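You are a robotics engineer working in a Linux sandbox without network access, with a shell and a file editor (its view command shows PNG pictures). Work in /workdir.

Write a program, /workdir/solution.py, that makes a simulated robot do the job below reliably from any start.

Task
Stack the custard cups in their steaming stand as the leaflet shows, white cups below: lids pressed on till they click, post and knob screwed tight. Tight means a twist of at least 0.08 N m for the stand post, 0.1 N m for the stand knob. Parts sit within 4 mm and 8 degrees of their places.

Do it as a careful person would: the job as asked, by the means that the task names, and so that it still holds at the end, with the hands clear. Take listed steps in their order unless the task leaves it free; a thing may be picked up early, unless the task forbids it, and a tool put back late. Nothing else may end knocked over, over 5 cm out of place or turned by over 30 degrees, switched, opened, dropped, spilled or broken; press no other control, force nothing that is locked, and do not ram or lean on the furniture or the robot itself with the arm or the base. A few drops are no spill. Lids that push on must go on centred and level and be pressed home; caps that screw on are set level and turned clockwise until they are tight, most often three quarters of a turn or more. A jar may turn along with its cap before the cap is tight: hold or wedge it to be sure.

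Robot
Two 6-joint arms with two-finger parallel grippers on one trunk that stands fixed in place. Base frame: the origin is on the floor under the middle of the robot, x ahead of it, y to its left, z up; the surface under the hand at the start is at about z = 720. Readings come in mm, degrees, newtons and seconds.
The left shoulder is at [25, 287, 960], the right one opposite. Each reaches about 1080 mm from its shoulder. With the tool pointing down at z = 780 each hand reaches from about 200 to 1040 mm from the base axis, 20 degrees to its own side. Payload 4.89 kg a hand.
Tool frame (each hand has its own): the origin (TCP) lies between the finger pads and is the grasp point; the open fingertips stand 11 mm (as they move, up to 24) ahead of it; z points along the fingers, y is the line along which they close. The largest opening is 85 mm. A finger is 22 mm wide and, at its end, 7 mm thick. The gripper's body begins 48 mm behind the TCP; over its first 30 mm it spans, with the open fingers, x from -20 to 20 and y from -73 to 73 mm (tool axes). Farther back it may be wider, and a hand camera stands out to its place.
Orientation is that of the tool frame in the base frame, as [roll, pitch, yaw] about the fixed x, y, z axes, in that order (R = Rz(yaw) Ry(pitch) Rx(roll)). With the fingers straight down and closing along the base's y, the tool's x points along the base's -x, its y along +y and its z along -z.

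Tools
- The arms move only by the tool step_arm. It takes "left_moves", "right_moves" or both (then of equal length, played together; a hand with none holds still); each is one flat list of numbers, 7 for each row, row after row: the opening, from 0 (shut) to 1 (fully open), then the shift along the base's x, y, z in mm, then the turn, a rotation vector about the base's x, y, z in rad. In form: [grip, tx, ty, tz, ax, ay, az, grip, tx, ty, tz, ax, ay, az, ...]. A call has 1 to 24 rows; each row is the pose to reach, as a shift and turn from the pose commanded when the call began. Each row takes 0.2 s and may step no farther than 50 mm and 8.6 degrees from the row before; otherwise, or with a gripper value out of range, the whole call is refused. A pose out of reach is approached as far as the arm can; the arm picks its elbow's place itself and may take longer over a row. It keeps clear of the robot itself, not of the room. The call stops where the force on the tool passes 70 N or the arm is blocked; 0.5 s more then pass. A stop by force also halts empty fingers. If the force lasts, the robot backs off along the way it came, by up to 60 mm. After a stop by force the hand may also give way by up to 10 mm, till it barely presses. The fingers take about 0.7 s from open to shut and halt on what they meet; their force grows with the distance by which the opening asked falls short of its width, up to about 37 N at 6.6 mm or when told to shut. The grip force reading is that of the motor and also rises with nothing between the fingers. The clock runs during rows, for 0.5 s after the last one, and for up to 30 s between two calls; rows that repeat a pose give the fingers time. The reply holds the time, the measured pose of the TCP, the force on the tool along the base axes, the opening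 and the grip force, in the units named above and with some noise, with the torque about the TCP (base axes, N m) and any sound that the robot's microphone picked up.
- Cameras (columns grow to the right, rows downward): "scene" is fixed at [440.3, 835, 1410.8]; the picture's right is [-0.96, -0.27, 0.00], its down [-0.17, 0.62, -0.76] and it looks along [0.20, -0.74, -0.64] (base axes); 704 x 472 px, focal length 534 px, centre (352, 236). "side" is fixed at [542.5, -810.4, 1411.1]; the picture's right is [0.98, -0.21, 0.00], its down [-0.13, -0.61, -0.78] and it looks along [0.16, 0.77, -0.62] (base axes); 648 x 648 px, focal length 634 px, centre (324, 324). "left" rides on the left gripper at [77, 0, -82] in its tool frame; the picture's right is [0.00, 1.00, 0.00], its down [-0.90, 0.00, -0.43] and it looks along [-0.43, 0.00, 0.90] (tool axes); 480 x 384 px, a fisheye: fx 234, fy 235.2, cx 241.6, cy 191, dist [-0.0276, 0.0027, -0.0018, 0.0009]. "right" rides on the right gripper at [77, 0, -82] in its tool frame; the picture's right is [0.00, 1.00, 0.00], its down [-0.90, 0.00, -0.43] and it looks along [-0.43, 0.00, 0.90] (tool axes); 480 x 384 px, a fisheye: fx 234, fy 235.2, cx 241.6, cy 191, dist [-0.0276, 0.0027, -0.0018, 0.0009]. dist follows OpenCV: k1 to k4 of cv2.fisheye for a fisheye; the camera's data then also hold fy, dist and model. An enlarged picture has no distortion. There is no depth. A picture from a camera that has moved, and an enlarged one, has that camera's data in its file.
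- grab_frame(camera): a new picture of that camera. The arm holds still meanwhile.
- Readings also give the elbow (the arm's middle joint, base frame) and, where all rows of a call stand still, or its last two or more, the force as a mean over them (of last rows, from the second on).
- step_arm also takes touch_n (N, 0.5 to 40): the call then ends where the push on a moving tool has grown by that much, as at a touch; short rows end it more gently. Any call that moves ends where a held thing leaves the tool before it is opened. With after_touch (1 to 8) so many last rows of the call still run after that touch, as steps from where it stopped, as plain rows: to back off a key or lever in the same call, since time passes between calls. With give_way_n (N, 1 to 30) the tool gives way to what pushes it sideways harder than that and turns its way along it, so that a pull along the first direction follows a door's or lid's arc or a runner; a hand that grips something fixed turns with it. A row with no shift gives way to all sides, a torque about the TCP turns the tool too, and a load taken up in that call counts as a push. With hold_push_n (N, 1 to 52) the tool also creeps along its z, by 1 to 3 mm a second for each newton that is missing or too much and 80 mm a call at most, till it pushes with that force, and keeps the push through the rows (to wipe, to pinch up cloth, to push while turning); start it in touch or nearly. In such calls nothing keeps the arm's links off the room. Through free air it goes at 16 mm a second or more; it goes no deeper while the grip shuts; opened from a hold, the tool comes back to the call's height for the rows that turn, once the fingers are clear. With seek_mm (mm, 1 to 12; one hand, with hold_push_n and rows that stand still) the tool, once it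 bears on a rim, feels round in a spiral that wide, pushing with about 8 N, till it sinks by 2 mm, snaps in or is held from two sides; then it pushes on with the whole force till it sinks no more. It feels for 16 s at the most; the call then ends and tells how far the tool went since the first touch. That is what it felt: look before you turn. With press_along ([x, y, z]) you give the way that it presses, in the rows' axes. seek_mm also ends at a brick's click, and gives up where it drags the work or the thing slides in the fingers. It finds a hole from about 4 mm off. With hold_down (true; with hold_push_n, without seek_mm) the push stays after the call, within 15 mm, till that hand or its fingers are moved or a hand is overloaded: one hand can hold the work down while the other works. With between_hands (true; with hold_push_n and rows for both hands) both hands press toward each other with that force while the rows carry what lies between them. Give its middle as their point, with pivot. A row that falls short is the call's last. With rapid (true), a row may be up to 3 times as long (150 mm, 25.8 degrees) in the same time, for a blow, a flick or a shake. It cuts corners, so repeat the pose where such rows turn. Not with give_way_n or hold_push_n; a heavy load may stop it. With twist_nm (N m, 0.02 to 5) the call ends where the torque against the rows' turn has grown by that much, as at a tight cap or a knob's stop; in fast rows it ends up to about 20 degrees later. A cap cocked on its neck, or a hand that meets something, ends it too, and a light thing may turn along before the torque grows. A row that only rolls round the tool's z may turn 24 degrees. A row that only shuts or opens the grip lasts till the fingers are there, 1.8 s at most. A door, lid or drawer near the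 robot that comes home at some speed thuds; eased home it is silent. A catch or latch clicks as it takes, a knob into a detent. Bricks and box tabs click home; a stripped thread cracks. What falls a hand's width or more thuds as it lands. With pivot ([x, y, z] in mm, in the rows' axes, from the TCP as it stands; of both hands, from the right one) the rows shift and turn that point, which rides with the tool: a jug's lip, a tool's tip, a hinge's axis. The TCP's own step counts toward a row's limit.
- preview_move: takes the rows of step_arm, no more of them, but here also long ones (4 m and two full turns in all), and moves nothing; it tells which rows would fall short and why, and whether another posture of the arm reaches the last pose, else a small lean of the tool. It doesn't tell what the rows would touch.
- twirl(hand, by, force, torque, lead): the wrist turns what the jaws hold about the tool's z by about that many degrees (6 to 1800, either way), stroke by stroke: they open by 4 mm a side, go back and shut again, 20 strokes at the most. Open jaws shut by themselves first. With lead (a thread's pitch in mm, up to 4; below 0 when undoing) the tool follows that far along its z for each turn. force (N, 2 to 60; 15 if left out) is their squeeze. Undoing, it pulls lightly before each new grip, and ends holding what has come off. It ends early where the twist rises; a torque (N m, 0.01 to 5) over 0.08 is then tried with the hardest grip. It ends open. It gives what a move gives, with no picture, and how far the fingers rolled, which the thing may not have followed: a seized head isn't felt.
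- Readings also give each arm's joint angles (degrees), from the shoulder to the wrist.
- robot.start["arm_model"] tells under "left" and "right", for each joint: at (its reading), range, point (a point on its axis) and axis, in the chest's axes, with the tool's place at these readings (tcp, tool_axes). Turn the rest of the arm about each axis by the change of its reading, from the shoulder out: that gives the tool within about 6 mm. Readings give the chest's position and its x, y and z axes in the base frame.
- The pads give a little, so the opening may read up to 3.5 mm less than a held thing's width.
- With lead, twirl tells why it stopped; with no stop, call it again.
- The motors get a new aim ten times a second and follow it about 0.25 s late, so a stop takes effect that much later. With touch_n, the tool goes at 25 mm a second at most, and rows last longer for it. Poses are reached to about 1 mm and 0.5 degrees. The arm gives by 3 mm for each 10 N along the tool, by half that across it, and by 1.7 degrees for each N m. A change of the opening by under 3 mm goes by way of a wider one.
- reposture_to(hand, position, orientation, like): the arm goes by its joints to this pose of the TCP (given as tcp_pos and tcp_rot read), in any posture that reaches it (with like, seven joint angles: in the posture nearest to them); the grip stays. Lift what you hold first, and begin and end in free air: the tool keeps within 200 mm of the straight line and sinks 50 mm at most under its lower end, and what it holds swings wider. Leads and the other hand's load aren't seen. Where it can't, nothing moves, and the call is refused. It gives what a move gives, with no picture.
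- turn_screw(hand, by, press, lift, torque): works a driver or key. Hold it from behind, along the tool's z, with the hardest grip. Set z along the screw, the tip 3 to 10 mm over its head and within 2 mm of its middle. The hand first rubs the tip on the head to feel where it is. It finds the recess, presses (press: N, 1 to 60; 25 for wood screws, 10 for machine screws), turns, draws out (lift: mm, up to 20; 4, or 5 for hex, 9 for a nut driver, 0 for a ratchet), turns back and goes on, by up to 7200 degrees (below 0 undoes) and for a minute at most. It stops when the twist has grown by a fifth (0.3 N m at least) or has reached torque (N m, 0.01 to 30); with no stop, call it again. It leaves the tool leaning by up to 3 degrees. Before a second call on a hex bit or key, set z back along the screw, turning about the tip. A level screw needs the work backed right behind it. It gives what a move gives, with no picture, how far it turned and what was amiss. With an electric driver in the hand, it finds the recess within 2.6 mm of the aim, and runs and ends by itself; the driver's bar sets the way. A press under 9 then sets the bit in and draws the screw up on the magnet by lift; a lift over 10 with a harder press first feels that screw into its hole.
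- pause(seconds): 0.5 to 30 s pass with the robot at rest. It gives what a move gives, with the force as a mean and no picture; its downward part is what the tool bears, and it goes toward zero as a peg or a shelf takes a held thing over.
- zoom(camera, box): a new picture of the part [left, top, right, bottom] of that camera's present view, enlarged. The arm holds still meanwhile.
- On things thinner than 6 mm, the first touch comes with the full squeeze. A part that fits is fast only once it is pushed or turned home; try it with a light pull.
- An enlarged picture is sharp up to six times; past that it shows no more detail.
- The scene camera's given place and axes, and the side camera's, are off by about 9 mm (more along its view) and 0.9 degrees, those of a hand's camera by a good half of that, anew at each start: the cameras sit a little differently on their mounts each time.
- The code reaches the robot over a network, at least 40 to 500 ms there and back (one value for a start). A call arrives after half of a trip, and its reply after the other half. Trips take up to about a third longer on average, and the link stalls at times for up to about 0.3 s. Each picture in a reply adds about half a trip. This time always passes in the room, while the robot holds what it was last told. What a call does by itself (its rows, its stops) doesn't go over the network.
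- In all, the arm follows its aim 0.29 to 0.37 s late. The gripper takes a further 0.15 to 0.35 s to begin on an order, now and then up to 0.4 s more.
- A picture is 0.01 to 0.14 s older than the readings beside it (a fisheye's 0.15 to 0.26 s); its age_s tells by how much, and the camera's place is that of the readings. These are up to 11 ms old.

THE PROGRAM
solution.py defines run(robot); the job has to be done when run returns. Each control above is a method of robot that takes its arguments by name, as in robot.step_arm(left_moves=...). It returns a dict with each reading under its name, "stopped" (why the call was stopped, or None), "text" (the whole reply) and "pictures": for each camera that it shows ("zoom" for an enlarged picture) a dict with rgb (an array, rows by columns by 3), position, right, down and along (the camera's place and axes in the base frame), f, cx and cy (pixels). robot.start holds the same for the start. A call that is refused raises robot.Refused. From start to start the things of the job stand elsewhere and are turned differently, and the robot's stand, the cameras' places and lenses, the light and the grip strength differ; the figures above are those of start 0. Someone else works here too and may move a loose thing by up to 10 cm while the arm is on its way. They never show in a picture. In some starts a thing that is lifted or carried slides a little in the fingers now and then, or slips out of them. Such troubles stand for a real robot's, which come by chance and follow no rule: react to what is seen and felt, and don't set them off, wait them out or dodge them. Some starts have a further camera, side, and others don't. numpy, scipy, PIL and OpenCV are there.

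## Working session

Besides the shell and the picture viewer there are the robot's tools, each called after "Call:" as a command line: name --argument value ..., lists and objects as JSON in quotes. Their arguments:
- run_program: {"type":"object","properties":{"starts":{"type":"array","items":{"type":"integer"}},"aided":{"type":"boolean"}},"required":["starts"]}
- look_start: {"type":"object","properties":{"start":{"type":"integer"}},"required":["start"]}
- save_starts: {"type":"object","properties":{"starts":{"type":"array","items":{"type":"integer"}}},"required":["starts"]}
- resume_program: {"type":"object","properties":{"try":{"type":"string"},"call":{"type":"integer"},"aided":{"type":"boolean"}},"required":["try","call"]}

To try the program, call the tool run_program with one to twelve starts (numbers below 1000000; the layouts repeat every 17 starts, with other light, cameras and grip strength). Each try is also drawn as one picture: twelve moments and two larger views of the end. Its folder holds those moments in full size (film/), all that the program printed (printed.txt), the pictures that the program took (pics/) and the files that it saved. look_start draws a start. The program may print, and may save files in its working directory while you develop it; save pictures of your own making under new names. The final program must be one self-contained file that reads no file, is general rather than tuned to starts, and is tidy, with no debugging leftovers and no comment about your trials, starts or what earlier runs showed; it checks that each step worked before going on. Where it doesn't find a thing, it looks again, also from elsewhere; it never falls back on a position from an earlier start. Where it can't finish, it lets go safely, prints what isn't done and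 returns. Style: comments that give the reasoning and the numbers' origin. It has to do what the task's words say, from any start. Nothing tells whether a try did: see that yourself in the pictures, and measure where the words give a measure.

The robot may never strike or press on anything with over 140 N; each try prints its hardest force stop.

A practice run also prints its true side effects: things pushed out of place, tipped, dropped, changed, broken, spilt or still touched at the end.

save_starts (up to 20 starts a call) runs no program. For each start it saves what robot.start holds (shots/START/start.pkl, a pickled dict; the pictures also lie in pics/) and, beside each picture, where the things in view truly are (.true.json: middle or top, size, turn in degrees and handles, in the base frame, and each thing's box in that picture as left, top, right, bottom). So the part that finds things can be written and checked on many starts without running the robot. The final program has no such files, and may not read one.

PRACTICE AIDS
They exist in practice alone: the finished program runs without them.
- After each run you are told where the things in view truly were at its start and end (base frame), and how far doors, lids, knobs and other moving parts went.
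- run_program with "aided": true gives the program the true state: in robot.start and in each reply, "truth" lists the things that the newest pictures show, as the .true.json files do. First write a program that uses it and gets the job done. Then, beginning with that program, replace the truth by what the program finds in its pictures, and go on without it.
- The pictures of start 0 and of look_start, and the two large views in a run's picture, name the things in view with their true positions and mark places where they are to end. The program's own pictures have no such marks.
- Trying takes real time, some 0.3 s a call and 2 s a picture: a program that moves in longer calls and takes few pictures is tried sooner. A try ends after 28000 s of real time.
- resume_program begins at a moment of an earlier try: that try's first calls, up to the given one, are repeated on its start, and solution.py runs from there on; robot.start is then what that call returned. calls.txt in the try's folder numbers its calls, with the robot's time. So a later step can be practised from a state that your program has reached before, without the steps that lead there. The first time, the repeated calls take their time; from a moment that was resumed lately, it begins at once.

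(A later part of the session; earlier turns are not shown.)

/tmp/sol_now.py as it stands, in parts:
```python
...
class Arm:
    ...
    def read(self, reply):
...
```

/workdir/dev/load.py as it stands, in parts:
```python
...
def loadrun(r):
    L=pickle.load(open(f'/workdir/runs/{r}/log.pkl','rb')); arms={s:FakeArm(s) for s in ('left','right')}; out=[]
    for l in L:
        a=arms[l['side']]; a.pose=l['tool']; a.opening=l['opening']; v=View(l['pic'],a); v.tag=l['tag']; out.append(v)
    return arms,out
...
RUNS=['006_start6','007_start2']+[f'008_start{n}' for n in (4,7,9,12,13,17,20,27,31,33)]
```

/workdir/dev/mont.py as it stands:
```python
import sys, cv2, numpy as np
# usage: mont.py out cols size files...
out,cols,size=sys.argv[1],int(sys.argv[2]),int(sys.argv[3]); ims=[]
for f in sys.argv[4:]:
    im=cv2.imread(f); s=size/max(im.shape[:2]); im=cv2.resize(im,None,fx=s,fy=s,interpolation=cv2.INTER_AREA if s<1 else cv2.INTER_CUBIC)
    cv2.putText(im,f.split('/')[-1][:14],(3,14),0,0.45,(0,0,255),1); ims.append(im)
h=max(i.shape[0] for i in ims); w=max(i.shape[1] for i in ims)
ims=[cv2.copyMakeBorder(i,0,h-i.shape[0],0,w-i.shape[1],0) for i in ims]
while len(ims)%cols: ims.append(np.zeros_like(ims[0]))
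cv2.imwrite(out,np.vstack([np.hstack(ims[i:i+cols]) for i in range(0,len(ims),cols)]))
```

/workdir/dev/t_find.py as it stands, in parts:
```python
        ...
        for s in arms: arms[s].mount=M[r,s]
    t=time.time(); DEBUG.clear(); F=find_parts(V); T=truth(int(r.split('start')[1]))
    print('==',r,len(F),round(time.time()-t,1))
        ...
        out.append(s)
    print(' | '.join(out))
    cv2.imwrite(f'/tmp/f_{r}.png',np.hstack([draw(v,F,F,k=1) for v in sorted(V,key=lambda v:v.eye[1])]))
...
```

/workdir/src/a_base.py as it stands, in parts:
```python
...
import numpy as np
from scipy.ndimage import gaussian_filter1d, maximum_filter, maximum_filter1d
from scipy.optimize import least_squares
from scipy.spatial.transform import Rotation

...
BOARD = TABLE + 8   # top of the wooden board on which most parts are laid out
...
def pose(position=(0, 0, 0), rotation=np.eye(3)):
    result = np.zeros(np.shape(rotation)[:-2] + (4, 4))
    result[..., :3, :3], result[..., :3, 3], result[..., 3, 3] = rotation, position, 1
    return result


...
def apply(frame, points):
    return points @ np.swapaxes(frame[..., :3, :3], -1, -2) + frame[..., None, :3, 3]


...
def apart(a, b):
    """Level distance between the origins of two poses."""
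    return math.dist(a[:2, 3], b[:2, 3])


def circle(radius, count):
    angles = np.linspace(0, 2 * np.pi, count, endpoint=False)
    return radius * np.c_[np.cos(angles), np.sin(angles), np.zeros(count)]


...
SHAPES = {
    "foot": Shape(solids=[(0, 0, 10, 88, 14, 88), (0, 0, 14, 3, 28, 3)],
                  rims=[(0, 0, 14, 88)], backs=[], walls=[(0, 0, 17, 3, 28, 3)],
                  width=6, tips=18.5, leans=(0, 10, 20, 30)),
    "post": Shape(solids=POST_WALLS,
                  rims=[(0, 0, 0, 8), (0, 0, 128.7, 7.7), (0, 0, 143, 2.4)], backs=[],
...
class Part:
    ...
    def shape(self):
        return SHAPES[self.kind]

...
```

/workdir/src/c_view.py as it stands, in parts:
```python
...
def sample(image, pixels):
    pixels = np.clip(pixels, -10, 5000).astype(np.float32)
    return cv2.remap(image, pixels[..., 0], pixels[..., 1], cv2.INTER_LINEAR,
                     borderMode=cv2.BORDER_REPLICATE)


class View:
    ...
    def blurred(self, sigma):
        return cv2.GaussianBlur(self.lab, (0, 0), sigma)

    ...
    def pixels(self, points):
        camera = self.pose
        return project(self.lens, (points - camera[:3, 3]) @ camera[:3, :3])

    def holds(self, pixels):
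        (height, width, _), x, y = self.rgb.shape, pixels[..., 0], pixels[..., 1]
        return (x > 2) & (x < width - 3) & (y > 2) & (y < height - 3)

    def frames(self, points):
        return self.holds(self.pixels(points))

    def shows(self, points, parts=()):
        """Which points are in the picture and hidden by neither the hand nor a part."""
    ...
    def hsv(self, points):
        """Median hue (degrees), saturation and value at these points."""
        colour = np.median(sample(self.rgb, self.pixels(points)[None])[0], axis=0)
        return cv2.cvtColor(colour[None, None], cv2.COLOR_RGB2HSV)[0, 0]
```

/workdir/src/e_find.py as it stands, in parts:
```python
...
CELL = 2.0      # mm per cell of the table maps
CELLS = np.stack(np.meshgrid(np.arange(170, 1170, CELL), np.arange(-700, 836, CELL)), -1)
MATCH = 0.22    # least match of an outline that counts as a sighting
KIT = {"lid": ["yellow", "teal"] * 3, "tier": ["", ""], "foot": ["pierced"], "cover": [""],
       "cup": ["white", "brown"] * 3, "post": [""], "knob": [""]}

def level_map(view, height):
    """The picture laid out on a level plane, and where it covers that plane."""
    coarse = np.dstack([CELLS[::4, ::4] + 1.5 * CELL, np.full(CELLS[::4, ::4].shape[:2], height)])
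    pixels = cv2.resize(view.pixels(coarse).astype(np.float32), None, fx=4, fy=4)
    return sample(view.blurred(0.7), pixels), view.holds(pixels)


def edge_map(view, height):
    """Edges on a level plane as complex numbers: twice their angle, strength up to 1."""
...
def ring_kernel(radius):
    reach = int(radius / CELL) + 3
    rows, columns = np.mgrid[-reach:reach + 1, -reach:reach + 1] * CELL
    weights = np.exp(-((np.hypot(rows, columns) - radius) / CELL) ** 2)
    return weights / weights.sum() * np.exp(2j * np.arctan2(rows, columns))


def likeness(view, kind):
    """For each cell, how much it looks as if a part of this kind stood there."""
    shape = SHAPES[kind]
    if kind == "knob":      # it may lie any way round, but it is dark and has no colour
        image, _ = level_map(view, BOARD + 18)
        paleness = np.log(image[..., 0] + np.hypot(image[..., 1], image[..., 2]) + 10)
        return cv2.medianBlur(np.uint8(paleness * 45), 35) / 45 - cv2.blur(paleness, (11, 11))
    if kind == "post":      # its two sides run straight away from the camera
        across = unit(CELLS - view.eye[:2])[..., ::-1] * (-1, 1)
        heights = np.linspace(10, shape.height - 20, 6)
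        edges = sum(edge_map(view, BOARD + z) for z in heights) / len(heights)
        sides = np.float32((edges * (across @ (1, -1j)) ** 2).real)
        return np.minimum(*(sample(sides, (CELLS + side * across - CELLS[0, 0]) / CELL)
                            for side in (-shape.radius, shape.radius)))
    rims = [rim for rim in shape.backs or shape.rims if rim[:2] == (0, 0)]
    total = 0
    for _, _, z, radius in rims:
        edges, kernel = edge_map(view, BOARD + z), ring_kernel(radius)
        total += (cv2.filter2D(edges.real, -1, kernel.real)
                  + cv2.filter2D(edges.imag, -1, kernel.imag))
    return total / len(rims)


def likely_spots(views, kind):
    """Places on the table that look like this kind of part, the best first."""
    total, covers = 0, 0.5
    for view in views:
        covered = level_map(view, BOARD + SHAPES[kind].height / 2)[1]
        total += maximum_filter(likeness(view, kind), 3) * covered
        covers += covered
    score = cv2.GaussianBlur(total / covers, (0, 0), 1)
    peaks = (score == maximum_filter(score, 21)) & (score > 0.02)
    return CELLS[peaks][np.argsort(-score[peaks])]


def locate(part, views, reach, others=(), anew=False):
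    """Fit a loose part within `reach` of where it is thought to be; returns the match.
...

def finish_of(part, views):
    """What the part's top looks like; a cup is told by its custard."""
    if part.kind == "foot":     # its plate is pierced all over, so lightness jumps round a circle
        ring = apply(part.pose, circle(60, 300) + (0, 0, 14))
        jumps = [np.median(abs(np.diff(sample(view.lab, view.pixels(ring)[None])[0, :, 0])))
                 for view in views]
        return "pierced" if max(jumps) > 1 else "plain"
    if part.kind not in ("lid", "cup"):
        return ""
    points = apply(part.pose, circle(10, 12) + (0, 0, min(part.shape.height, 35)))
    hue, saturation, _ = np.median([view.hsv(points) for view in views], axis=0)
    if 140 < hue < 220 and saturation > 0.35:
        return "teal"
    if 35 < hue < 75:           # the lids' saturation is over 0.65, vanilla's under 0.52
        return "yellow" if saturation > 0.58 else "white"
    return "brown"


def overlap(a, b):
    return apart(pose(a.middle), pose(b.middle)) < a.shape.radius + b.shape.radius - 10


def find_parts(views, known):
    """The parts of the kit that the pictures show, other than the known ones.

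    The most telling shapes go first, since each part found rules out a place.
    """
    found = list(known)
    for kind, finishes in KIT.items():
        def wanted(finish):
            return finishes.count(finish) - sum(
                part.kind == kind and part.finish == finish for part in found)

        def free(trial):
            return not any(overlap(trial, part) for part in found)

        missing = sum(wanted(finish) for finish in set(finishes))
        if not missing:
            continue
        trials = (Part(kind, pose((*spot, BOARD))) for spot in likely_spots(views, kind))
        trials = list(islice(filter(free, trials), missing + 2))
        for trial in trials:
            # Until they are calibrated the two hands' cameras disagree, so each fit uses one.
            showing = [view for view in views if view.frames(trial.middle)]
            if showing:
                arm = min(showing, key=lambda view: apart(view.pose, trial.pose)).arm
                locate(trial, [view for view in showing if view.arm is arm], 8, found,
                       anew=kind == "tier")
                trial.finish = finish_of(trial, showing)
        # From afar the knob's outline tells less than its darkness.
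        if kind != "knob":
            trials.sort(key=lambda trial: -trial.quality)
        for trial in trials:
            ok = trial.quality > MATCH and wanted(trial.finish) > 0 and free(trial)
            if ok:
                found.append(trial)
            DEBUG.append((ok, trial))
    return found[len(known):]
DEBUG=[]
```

```bash
cd /workdir; sed -i 's/find_parts(V)/find_parts(V,[])/' dev/t_find.py
(python dev/t_find.py raw 0 1 2 3 4 5 > /tmp/o1 2>&1 &  python dev/t_find.py raw 6 7 8 9 10 11 > /tmp/o2 2>&1; wait); cat /tmp/o1 /tmp/o2 | sed 's/\[\[ */[/g; s/0\.\([0-9][0-9]\)/\1/g; s/([^)]*)//g'; python -m cProfile -s tottime dev/t_find.py cal 3 | head -22 | cut -c1-150
```

```text
== 006_start6 17 18.9
lid: 47 46 45[310. -231.  731.],0] 42 42 34x | tier: 36 36 13x | foot: 41 24x | cover: 31 14x | cup: 39 37 35 35 33 31 30x | post: 34 11x | knob: 36[457. -140.  742.],9] 00x
== 007_start2 18 20.0
lid: 45 44 44 43 42 41[650. -304.  737.],2] 38x | tier: 34 33 14x | foot: 42 18x | cover: 33 13x | cup: 41 36 35 34 33 32 17x | post: 36 19x | knob: 38[837. -366.  747.],6] 18x
== 008_start4 18 16.1
lid: 46 45 44 43 43[859. -324.  732.],18] 42 27x | tier: 29 25 13x | foot: 42 19x | cover: 32 17x | cup: 36 35 35 35 33 33 16x | post: 30 24x | knob: 40[703. -205.  744.],1] 29x
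== 008_start7 18 20.7
lid: 48 47 45[730. -258.  732.],1] 45 44 43 35x | tier: 39 33 14x | foot: 42 20x | cover: 32 11x | cup: 43 40 36 35 34 31 24x | post: 40 15x | knob: 47[867. -366.  743.],16] 42x
== 008_start9 18 20.5
lid: 50 47 44 43 42[715. -137.  734.],1] 41 39x | tier: 37 37 17x | foot: 38 19x | cover: 37 12x | cup: 38 38 37 37 35 34 14x | post: 39 20x | knob: 40[819. -161.  742.],2] 12x
== 008_start12 18 21.3
lid: 47 45 45 43 43[608. -139.  735.],7] 41x 38 25x | tier: 31 27 15x | foot: 37 23x | cover: 33 16x | cup: 37 36 36 35 35 31 16x | post: 37 23x | knob: 28[952. -269.  738.],12] 17x
== 008_start13 18 18.8
lid: 47 47 45 44 43 42[569. -226.  738.],1] 36x | tier: 37 36 16x | foot: 38 22x | cover: 36 12x | cup: 42 38 37 35 34 34 25x | post: 42 19x | knob: 42[930. -352.  745.],11] 00x
== 008_start17 18 20.0
lid: 47 45 44 43 42 42[647. -282.  737.],1] 34x | tier: 36 36 15x | foot: 37 20x | cover: 35 14x | cup: 41 37 36 36 34 32 17x | post: 39 22x | knob: 32[947. -365.  742.],11] 00x
== 008_start20 18 16.6
lid: 48 46 45 44 43 42[713. -284.  732.],5] 36x | tier: 32 29 15x | foot: 41 21x | cover: 36 16x | cup: 38 38 37 37 35 34 18x | post: 38 31x | knob: 26[829. -343.  738.],5] 00x
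== 008_start27 18 20.0
lid: 47 45 44 44 42 41[807. -248.  732.],4] 34x | tier: 37 36 17x | foot: 45 24x | cover: 32 13x | cup: 37 36 36 34 32 32 17x | post: 36 14x | knob: 32[917. -256.  735.],13] 00x
== 008_start31 18 21.5
lid: 46 45 44[568. -256.  731.],8] 44 44 40 34x | tier: 33 31 15x | foot: 44 18x | cover: 35 12x | cup: 41 41 37 36 36 35 22x | post: 40 20x | knob: 18x 35[971. -504.  748.],29] 00x
== 008_start33 18 20.4
lid: 47 46 45 43 42[816. -300.  732.],17] 41 33x | tier: 37 36 16x | foot: 39 15x | cover: 30 15x | cup: 42 38 35 35 34 31 17x | post: 39 20x | knob: 37[692. -175.  737.],9] 47x
== 008_start7 18 22.0
lid: 0.48(3,+3) 0.47(3,+4) 0.45[[ 724. -258.  732.],1] 0.44(2,+2) 0.43(2,+1) 0.42(2,+2) 0.34x | tier: 0.38(2,+1) 0.35(1,+0) 0.15x | foot: 0.43(1,+0) 0
         1350636 function calls (1331506 primitive calls) in 23.876 seconds

   Ordered by: internal time

   ncalls  tottime  percall  cumtime  percall filename:lineno(function)
       88   10.911    0.124   10.911    0.124 {filter2D}
     1742    3.258    0.002    3.258    0.002 {remap}
      357    0.913    0.003    0.913    0.003 {GaussianBlur}
    19289    0.744    0.000    0.744    0.000 {method 'reduce' of 'numpy.ufunc' objects}
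       56    0.575    0.010    7.481    0.134 sol_now.py:498(fit)
       68    0.536    0.008    2.074    0.030 sol_now.py:601(edge_map)
      916    0.511    0.001    0.511    0.001 {built-in method scipy.ndimage._nd_image.min_or_max_filter1d}
      325    0.377    0.001    0.896    0.003 sol_now.py:407(shows)
      553    0.321    0.001    0.321    0.001 sol_now.py:400(holds)
      250    0.311    0.001    2.299    0.009 sol_now.py:480(edge_profiles)
      250    0.240    0.001    0.240    0.001 {built-in method scipy.ndimage._nd_image.correlate1d}
     1000    0.231    0.000    0.671    0.001 sol_now.py:490(<genexpr>)
      136    0.229    0.002    0.229    0.002 {Sobel}
       49    0.225    0.005    0.225    0.005 {cvtColor}
       28    0.176    0.006   13.566    0.484 sol_now.py:617(likeness)
```

```bash
cd /workdir; python - <<'E'
p='/workdir/src/e_find.py'; s=open(p).read()
s=s.replace('''        paleness = np.log(image[..., 0] + np.hypot(image[..., 1], image[..., 2]) + 10)
        return cv2.medianBlur(np.uint8(paleness * 45), 35) / 45 - cv2.blur(paleness, (11, 11))
''','''        paleness = cv2.blur(np.log(image[..., 0] + np.hypot(image[..., 1], image[..., 2]) + 10), (9, 9))
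        around = [np.roll(paleness, step, (0, 1)) for step in np.int32(circle(32 / CELL, 8)[:, :2])]
        return np.sort(around, axis=0)[2] - paleness
''')
s=s.replace('''    total = 0
    for _, _, z, radius in rims:
        edges, kernel = edge_map(view, BOARD + z), ring_kernel(radius)
        total += (cv2.filter2D(edges.real, -1, kernel.real)
                  + cv2.filter2D(edges.imag, -1, kernel.imag))
    return total / len(rims)
''','''    return sum(fftconvolve(edge_map(view, BOARD + z), ring_kernel(radius), "same").real
               for _, _, z, radius in rims) / len(rims)
''')
s=s.replace("return weights / weights.sum() * np.exp(2j * np.arctan2(rows, columns))","return np.complex64(weights / weights.sum() * np.exp(-2j * np.arctan2(rows, columns)))")
s=s.replace("    return CELLS[peaks][np.argsort(-score[peaks])]","    DEBUG2[kind]=np.c_[CELLS[peaks],score[peaks]][np.argsort(-score[peaks])]\n    return CELLS[peaks][np.argsort(-score[peaks])]").replace("DEBUG=[]","DEBUG=[];DEBUG2={}")
s=s.replace("ok = trial.quality > MATCH and","ok = (trial.quality > MATCH or kind=='knob') and")
open(p,'w').write(s)
p='/workdir/src/a_base.py'; s=open(p).read()
s=s.replace('from scipy.spatial','from scipy.signal import fftconvolve\nfrom scipy.spatial')
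open(p,'w').write(s)
E
cat > /tmp/c.py <<'E'
exec(open('/workdir/dev/load.py').read())
for r in RUNS:
    arms,V=loadrun(r); V=[v for v in V if v.tag=='survey']
    F=[Part(k,p,f) for k,p,f,ok in pickle.load(open(f'/tmp/f_{r}.pkl','rb')) if ok and k!='knob']
    likely_spots(V,'knob')
    print(r,[tuple(d.round(2).tolist()) for d in DEBUG2['knob'] if not any(overlap(Part('knob',pose((d[0],d[1],728))),p) for p in F)][:4])
for r in ('006_start6','008_start12'):
    arms,V=loadrun(r); V=[v for v in V if v.tag=='survey']
    for k,p,f,ok in pickle.load(open(f'/tmp/f_{r}.pkl','rb')):
        if k=='lid':
            P=apply(p,circle(10,12)+(0,0,10)); print(p[:3,3].round(),f,ok,[v.hsv(P) for v in V if v.frames(P).all()])
E
python /tmp/c.py; python dev/t_find.py cal 3 | head -1;  python dev/mont.py /tmp/m.png 1 1920 /tmp/f_006_start6.png
```

```text
006_start6 [(448.0, -136.0, 0.85), (728.0, -420.0, 0.73), (726.0, -160.0, 0.45), (378.0, 374.0, 0.44)]
007_start2 [(830.0, -362.0, 0.82), (1168.0, 792.0, 0.67), (722.0, -396.0, 0.48), (1074.0, -598.0, 0.48)]
008_start4 [(704.0, -206.0, 1.2), (1168.0, -586.0, 0.74), (1084.0, -474.0, 0.44), (826.0, -296.0, 0.43)]
008_start7 [(858.0, -360.0, 0.64), (1152.0, 834.0, 0.62), (954.0, -212.0, 0.47), (1168.0, -482.0, 0.43)]
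008_start9 [(812.0, -158.0, 0.88), (1168.0, -528.0, 0.63), (1166.0, 346.0, 0.52), (1100.0, -434.0, 0.52)]
008_start12 [(946.0, -268.0, 0.94), (1152.0, -588.0, 0.67), (702.0, 182.0, 0.45), (786.0, -274.0, 0.44)]
008_start13 [(922.0, -352.0, 0.85), (1150.0, 772.0, 0.75), (860.0, -440.0, 0.61), (1008.0, 14.0, 0.52)]
008_start17 [(934.0, -362.0, 0.84), (1168.0, 832.0, 0.77), (862.0, -414.0, 0.52), (1106.0, 780.0, 0.49)]
008_start20 [(834.0, -344.0, 0.96), (1168.0, -630.0, 0.79), (1056.0, -508.0, 0.54), (1130.0, 834.0, 0.52)]
008_start27 [(908.0, -254.0, 1.1), (1168.0, -444.0, 0.52), (770.0, 398.0, 0.4), (1142.0, -172.0, 0.38)]
008_start31 [(990.0, -328.0, 0.6), (972.0, -502.0, 0.6), (1150.0, -678.0, 0.59), (1120.0, 834.0, 0.57)]
008_start33 [(686.0, -174.0, 0.9), (986.0, -406.0, 0.69), (1164.0, -562.0, 0.68), (962.0, 252.0, 0.52)]
[304. 259. 728.] yellow True [array([47.32,  0.85,  0.62], dtype=float32), array([46.36,  0.8 ,  0.68], dtype=float32)]
[298. 176. 726.] yellow True [array([46.75,  0.83,  0.65], dtype=float32), array([46.91,  0.8 ,  0.72], dtype=float32)]
[ 310. -231.  726.] teal True [array([178.72,   0.65,   0.45], dtype=float32)]
[270. 339. 730.] yellow True [array([46.63,  0.82,  0.63], dtype=float32)]
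[ 305. -128.  728.] teal True [array([179.07,   0.67,   0.43], dtype=float32), array([179.14,   0.68,   0.46], dtype=float32)]
[557. 445. 734.] brown False [array([148.07,   0.  ,   1.  ], dtype=float32), array([37.44,  0.13,  0.38], dtype=float32)]
[561.  28. 729.] brown False [array([49.69,  0.07,  0.57], dtype=float32), array([182.28,   0.02,   0.89], dtype=float32), array([195.34,   0.02,   0.92], dtype=float32)]
[562. -68. 728.] brown False [array([188.81,   0.02,   0.88], dtype=float32), array([183.88,   0.02,   0.89], dtype=float32)]
[605. 328. 729.] yellow True [array([46.24,  0.88,  0.76], dtype=float32)]
[606. 149. 727.] yellow True [array([59.42,  0.76,  1.  ], dtype=float32), array([47.43,  0.85,  0.9 ], dtype=float32)]
[ 824. -285.  727.] teal True [array([177.47,   0.79,   0.67], dtype=float32)]
[651.  47. 729.] teal True [array([176.64,   0.76,   0.93], dtype=float32)]
[ 609. -139.  730.] teal True [array([176.57,   0.79,   0.55], dtype=float32), array([177.08,   0.75,   0.87], dtype=float32)]
[661. 237. 728.] white False [array([56.85,  0.28,  1.  ], dtype=float32), array([52.72,  0.34,  0.94], dtype=float32)]
[715. 386. 737.] yellow True [array([45.42,  0.9 ,  0.69], dtype=float32), array([45.58,  0.91,  0.64], dtype=float32)]
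[817. -21. 730.] brown False [array([34.69,  0.36,  0.22], dtype=float32), array([33.23,  0.34,  0.37], dtype=float32)]
== 008_start7 18 11.3
```

View /tmp/m.png

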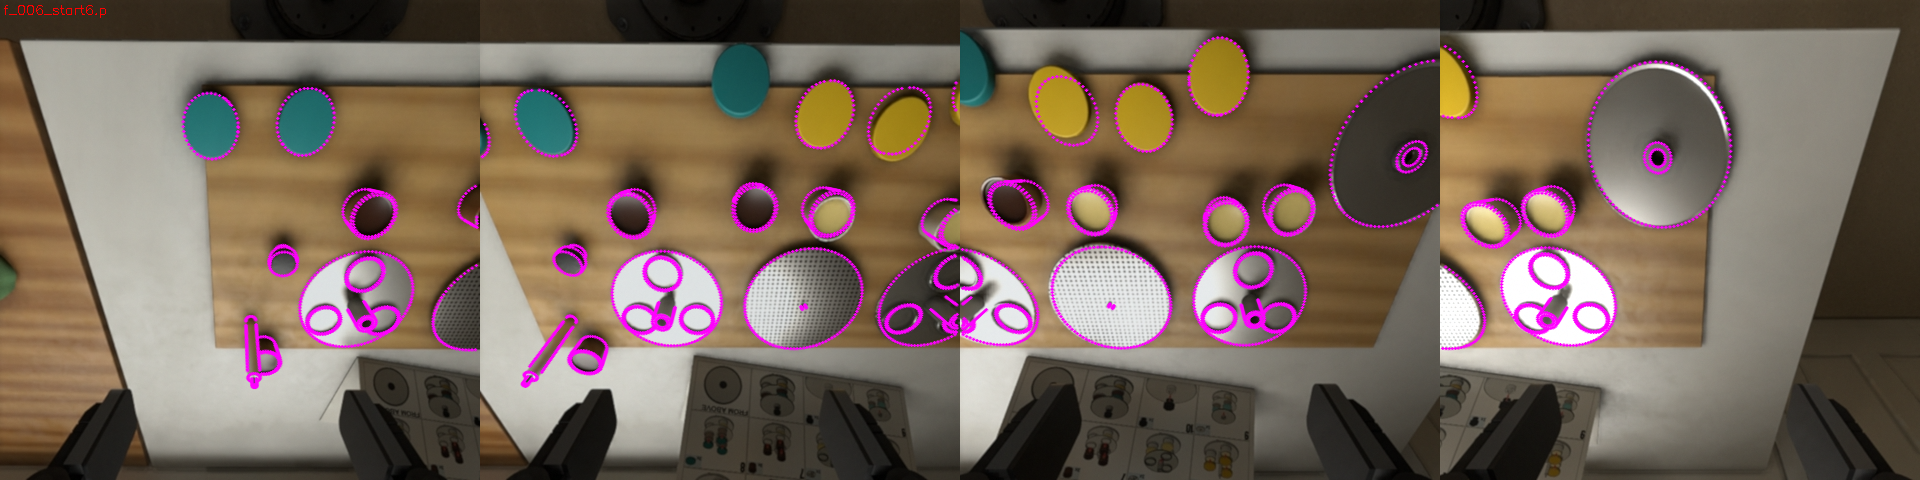

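```bash
cd /workdir; python - <<'E'
p='/workdir/src/e_find.py'; s=open(p).read()
s=s.replace('''KIT = {"lid": ["yellow", "teal"] * 3, "tier": ["", ""], "foot": ["pierced"], "cover": [""],
       "cup"''','''KIT = {"tier": ["", ""], "foot": ["pierced"], "cover": [""], "lid": ["yellow", "teal"] * 3,
       "cup"''')
s=s.replace('''    return sample(view.blurred(0.7), pixels), view.holds(pixels)
''','''    shown = view.shows(coarse.reshape(-1, 3)).reshape(coarse.shape[:2])
    return sample(view.blurred(0.7), pixels), shown.repeat(4, 0).repeat(4, 1)
''')
s=s.replace('''        covered = level_map(view, BOARD + SHAPES[kind].height / 2)[1]
''','''        covered = minimum_filter(level_map(view, BOARD + SHAPES[kind].height / 2)[1], 15,
                                 mode="constant")
''')
a=s.index('def finish_of'); b=s.index('def overlap')
s=s[:a]+'''def finish_of(part, views):
    """What the part's top looks like; a cup is told by its custard."""
    views = [view for view in views if view.frames(part.middle)]
    if not views:
        return "unseen"
    if part.kind == "foot":     # its plate is pierced all over, so lightness jumps round a circle
        ring = apply(part.pose, circle(60, 300) + (0, 0, 14))
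        jumps = [np.median(abs(np.diff(sample(view.lab, view.pixels(ring)[None])[0, :, 0])))
                 for view in views]
        return "pierced" if max(jumps) > 1 else "plain"
    if part.kind not in ("lid", "cup"):
        return ""
    points = apply(part.pose, circle(10, 12) + (0, 0, min(part.shape.height, 35)))
    hue, saturation, _ = np.median([view.hsv(points) for view in views], axis=0)
    if 140 < hue < 220 and saturation > 0.35:
        return "teal"
    if 35 < hue < 75:           # the lids' saturation is over 0.65, vanilla's under 0.52
        return "yellow" if saturation > 0.58 else "white"
    return "brown"


'''+s[b:]
a=s.index('def find_parts')
s=s[:a]+'''def find_parts(views, known):
    """The parts of the kit that the pictures show, other than the known ones.

    The most telling shapes go first, since each part found rules out a place.
    """
    found = list(known)

    def wanted(trial):
        if any(overlap(trial, part) for part in found):
            return False
        trial.finish = finish_of(trial, views)
        return KIT[trial.kind].count(trial.finish) > sum(part.name == trial.name for part in found)

    for kind in KIT:
        missing = len(KIT[kind]) - sum(part.kind == kind for part in found)
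        if not missing:
            continue
        trials = (Part(kind, pose((*spot, BOARD))) for spot in likely_spots(views, kind))
        trials = list(islice(filter(wanted, trials), missing + 2))
        for trial in trials:
            # Until they are calibrated the two hands' cameras disagree, so each fit uses one.
            showing = [view for view in views if view.frames(trial.middle)]
            arm = min(showing, key=lambda view: apart(view.pose, trial.pose)).arm
            locate(trial, [view for view in showing if view.arm is arm], 8, found, kind == "tier")
        # From afar the knob's outline tells less than its darkness, so it keeps that order.
        if kind != "knob":
            trials = sorted((trial for trial in trials if trial.quality > 0),
                            key=lambda trial: -trial.quality)
        for trial in trials:
            ok = wanted(trial) and (trial.quality > MATCH or kind=='knob')
            if ok:
                found.append(trial)
            DEBUG.append((ok, trial))
    return found[len(known):]
DEBUG=[];DEBUG2={}
'''
open(p,'w').write(s)
p='/workdir/src/a_base.py'; s=open(p).read()
s=s.replace('maximum_filter1d\n','maximum_filter1d, minimum_filter\n')
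open(p,'w').write(s)
E
sed -i "s/    print(' | '.join(out))/    print(' | '.join(out),[tuple(d.round(2).tolist()) for d in DEBUG2['knob'] if not any(overlap(Part('knob',pose((d[0],d[1],728))),p) for p in F if p.kind!='knob')][:3])/" dev/t_find.py
(python dev/t_find.py raw 0 1 2 3 4 5 > /tmp/o1 2>&1 &  python dev/t_find.py raw 6 7 8 9 10 11 > /tmp/o2 2>&1; wait); cat /tmp/o1 /tmp/o2 | sed 's/\[\[ */[/g; s/0\.\([0-9][0-9]\)/\1/g; s/([^ )]*)//g; s/\.0,/,/g'
```

```text
== 006_start6 18 17.6
tier: 36 36 13x | foot: 41 09x | cover: 31 17x | lid: 47 46 45[310. -231.  731.],0] 43 42 42 12x | cup: 39 37 35 35 33 31 17x | post: 34 11x | knob: 36[457. -140.  742.],8] 12x [(448, -136, 85), (762, 262, 0.7), (378, 374, 44)]
== 007_start2 18 16.0
tier: 34 33 14x | foot: 42 14x | cover: 33 16x | lid: 45 44 44 43 42 41[650. -304.  737.],2] | cup: 41 36 35 34 33 32 17x | post: 36 17x | knob: 38[837. -366.  748.],7] 13x [(830, -362, 82), (1076, 196, 67), (1130, 150, 57)]
== 008_start4 18 16.0
tier: 29 25 13x | foot: 42 10x | cover: 32 14x | lid: 46 45 44 43 43[859. -324.  732.],18] 42 | cup: 36 35 35 35 33 33 17x | post: 30 24x | knob: 40[703. -205.  744.],1] 15x [(704, -206, 1.2), (820, -310, 42), (748, 228, 34)]
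== 008_start7 18 17.7
tier: 39 34 14x | foot: 42 11x | cover: 32 17x | lid: 48 47 45[730. -258.  732.],1] 45 44 43 | cup: 43 40 36 35 34 31 24x | post: 40 15x | knob: 14[1138.  287.  747.],7] 47x [(1130, 288, 69), (858, -360, 64), (774, 136, 28)]
== 008_start9 18 17.4
tier: 37 37 17x | foot: 38 16x | cover: 37 12x | lid: 50 47 44 43 42[715. -137.  734.],1] 41 | cup: 38 38 37 37 35 34 14x | post: 39 18x | knob: 40[819. -161.  742.],2] 16x [(812, -158, 88), (1116, 302, 73), (1102, 100, 36)]
== 008_start12 18 18.0
tier: 31 27 13x | foot: 37 15x | cover: 33 16x | lid: 47 45 45 43 43[608. -139.  735.],7] 38 | cup: 37 36 36 35 35 31 16x | post: 37 23x | knob: 28[952. -269.  738.],12] 20x [(946, -268, 94), (702, 182, 45), (786, -274, 44)]
== 008_start13 18 17.1
tier: 37 37 16x | foot: 38 11x | cover: 36 12x | lid: 47 47 45 43 43 42[569. -226.  738.],1] | cup: 42 38 37 35 34 34 21x | post: 42 19x | knob: 42[931. -352.  744.],10] 00x [(922, -352, 85), (860, -440, 61), (1058, -88, 54)]
== 008_start17 18 16.4
tier: 36 36 15x | foot: 37 17x | cover: 35 14x | lid: 47 45 44 43 42 42[647. -282.  737.],1] | cup: 41 37 36 36 34 33[1001.  175.  750.],13] 32!x | post: 39 22x | knob: 28[937. -363.  745.],14] 15x [(934, -362, 84), (694, -406, 52), (862, -414, 52)]
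== 008_start20 18 16.6
tier: 32 29 15x | foot: 41 16x | cover: 36 16x | lid: 48 46 45 44 43 42[713. -284.  732.],5] | cup: 38 38 37 37 35 34 18x | post: 38 18x | knob: 27[838. -342.  741.],16] 21x [(836, -342, 84), (1060, 210, 77), (702, -4, 0.5)]
== 008_start27 18 16.9
tier: 37 36 17x | foot: 45 | cover: 32 14x | lid: 47 45 44 44 42 41[807. -248.  732.],4] | cup: 37 36 36 34 32 31 17x | post: 36 14x | knob: 32[917. -256.  735.],13] 11x [(908, -254, 1.1), (766, 310, 43), (770, 398, 0.4)]
== 008_start31 18 17.3
tier: 33 31 15x | foot: 44 15x | cover: 35 17x | lid: 46 45 44[568. -256.  731.],8] 44 44 42 | cup: 41 41 37 36 35 35 22x | post: 40 20x | knob: 19[1010.  187.  743.],9] 26x [(1020, 180, 71), (998, -334, 71), (694, -346, 52)]
== 008_start33 18 17.7
tier: 37 37 14x | foot: 39 13x | cover: 30 15x | lid: 47 46 45 43 42[816. -301.  731.],17] 41 | cup: 42 38 35 35 34 31 17x | post: 39 20x | knob: 37[692. -176.  737.],9] 15x [(686, -174, 0.9), (964, 248, 72), (614, 152, 51)]
```

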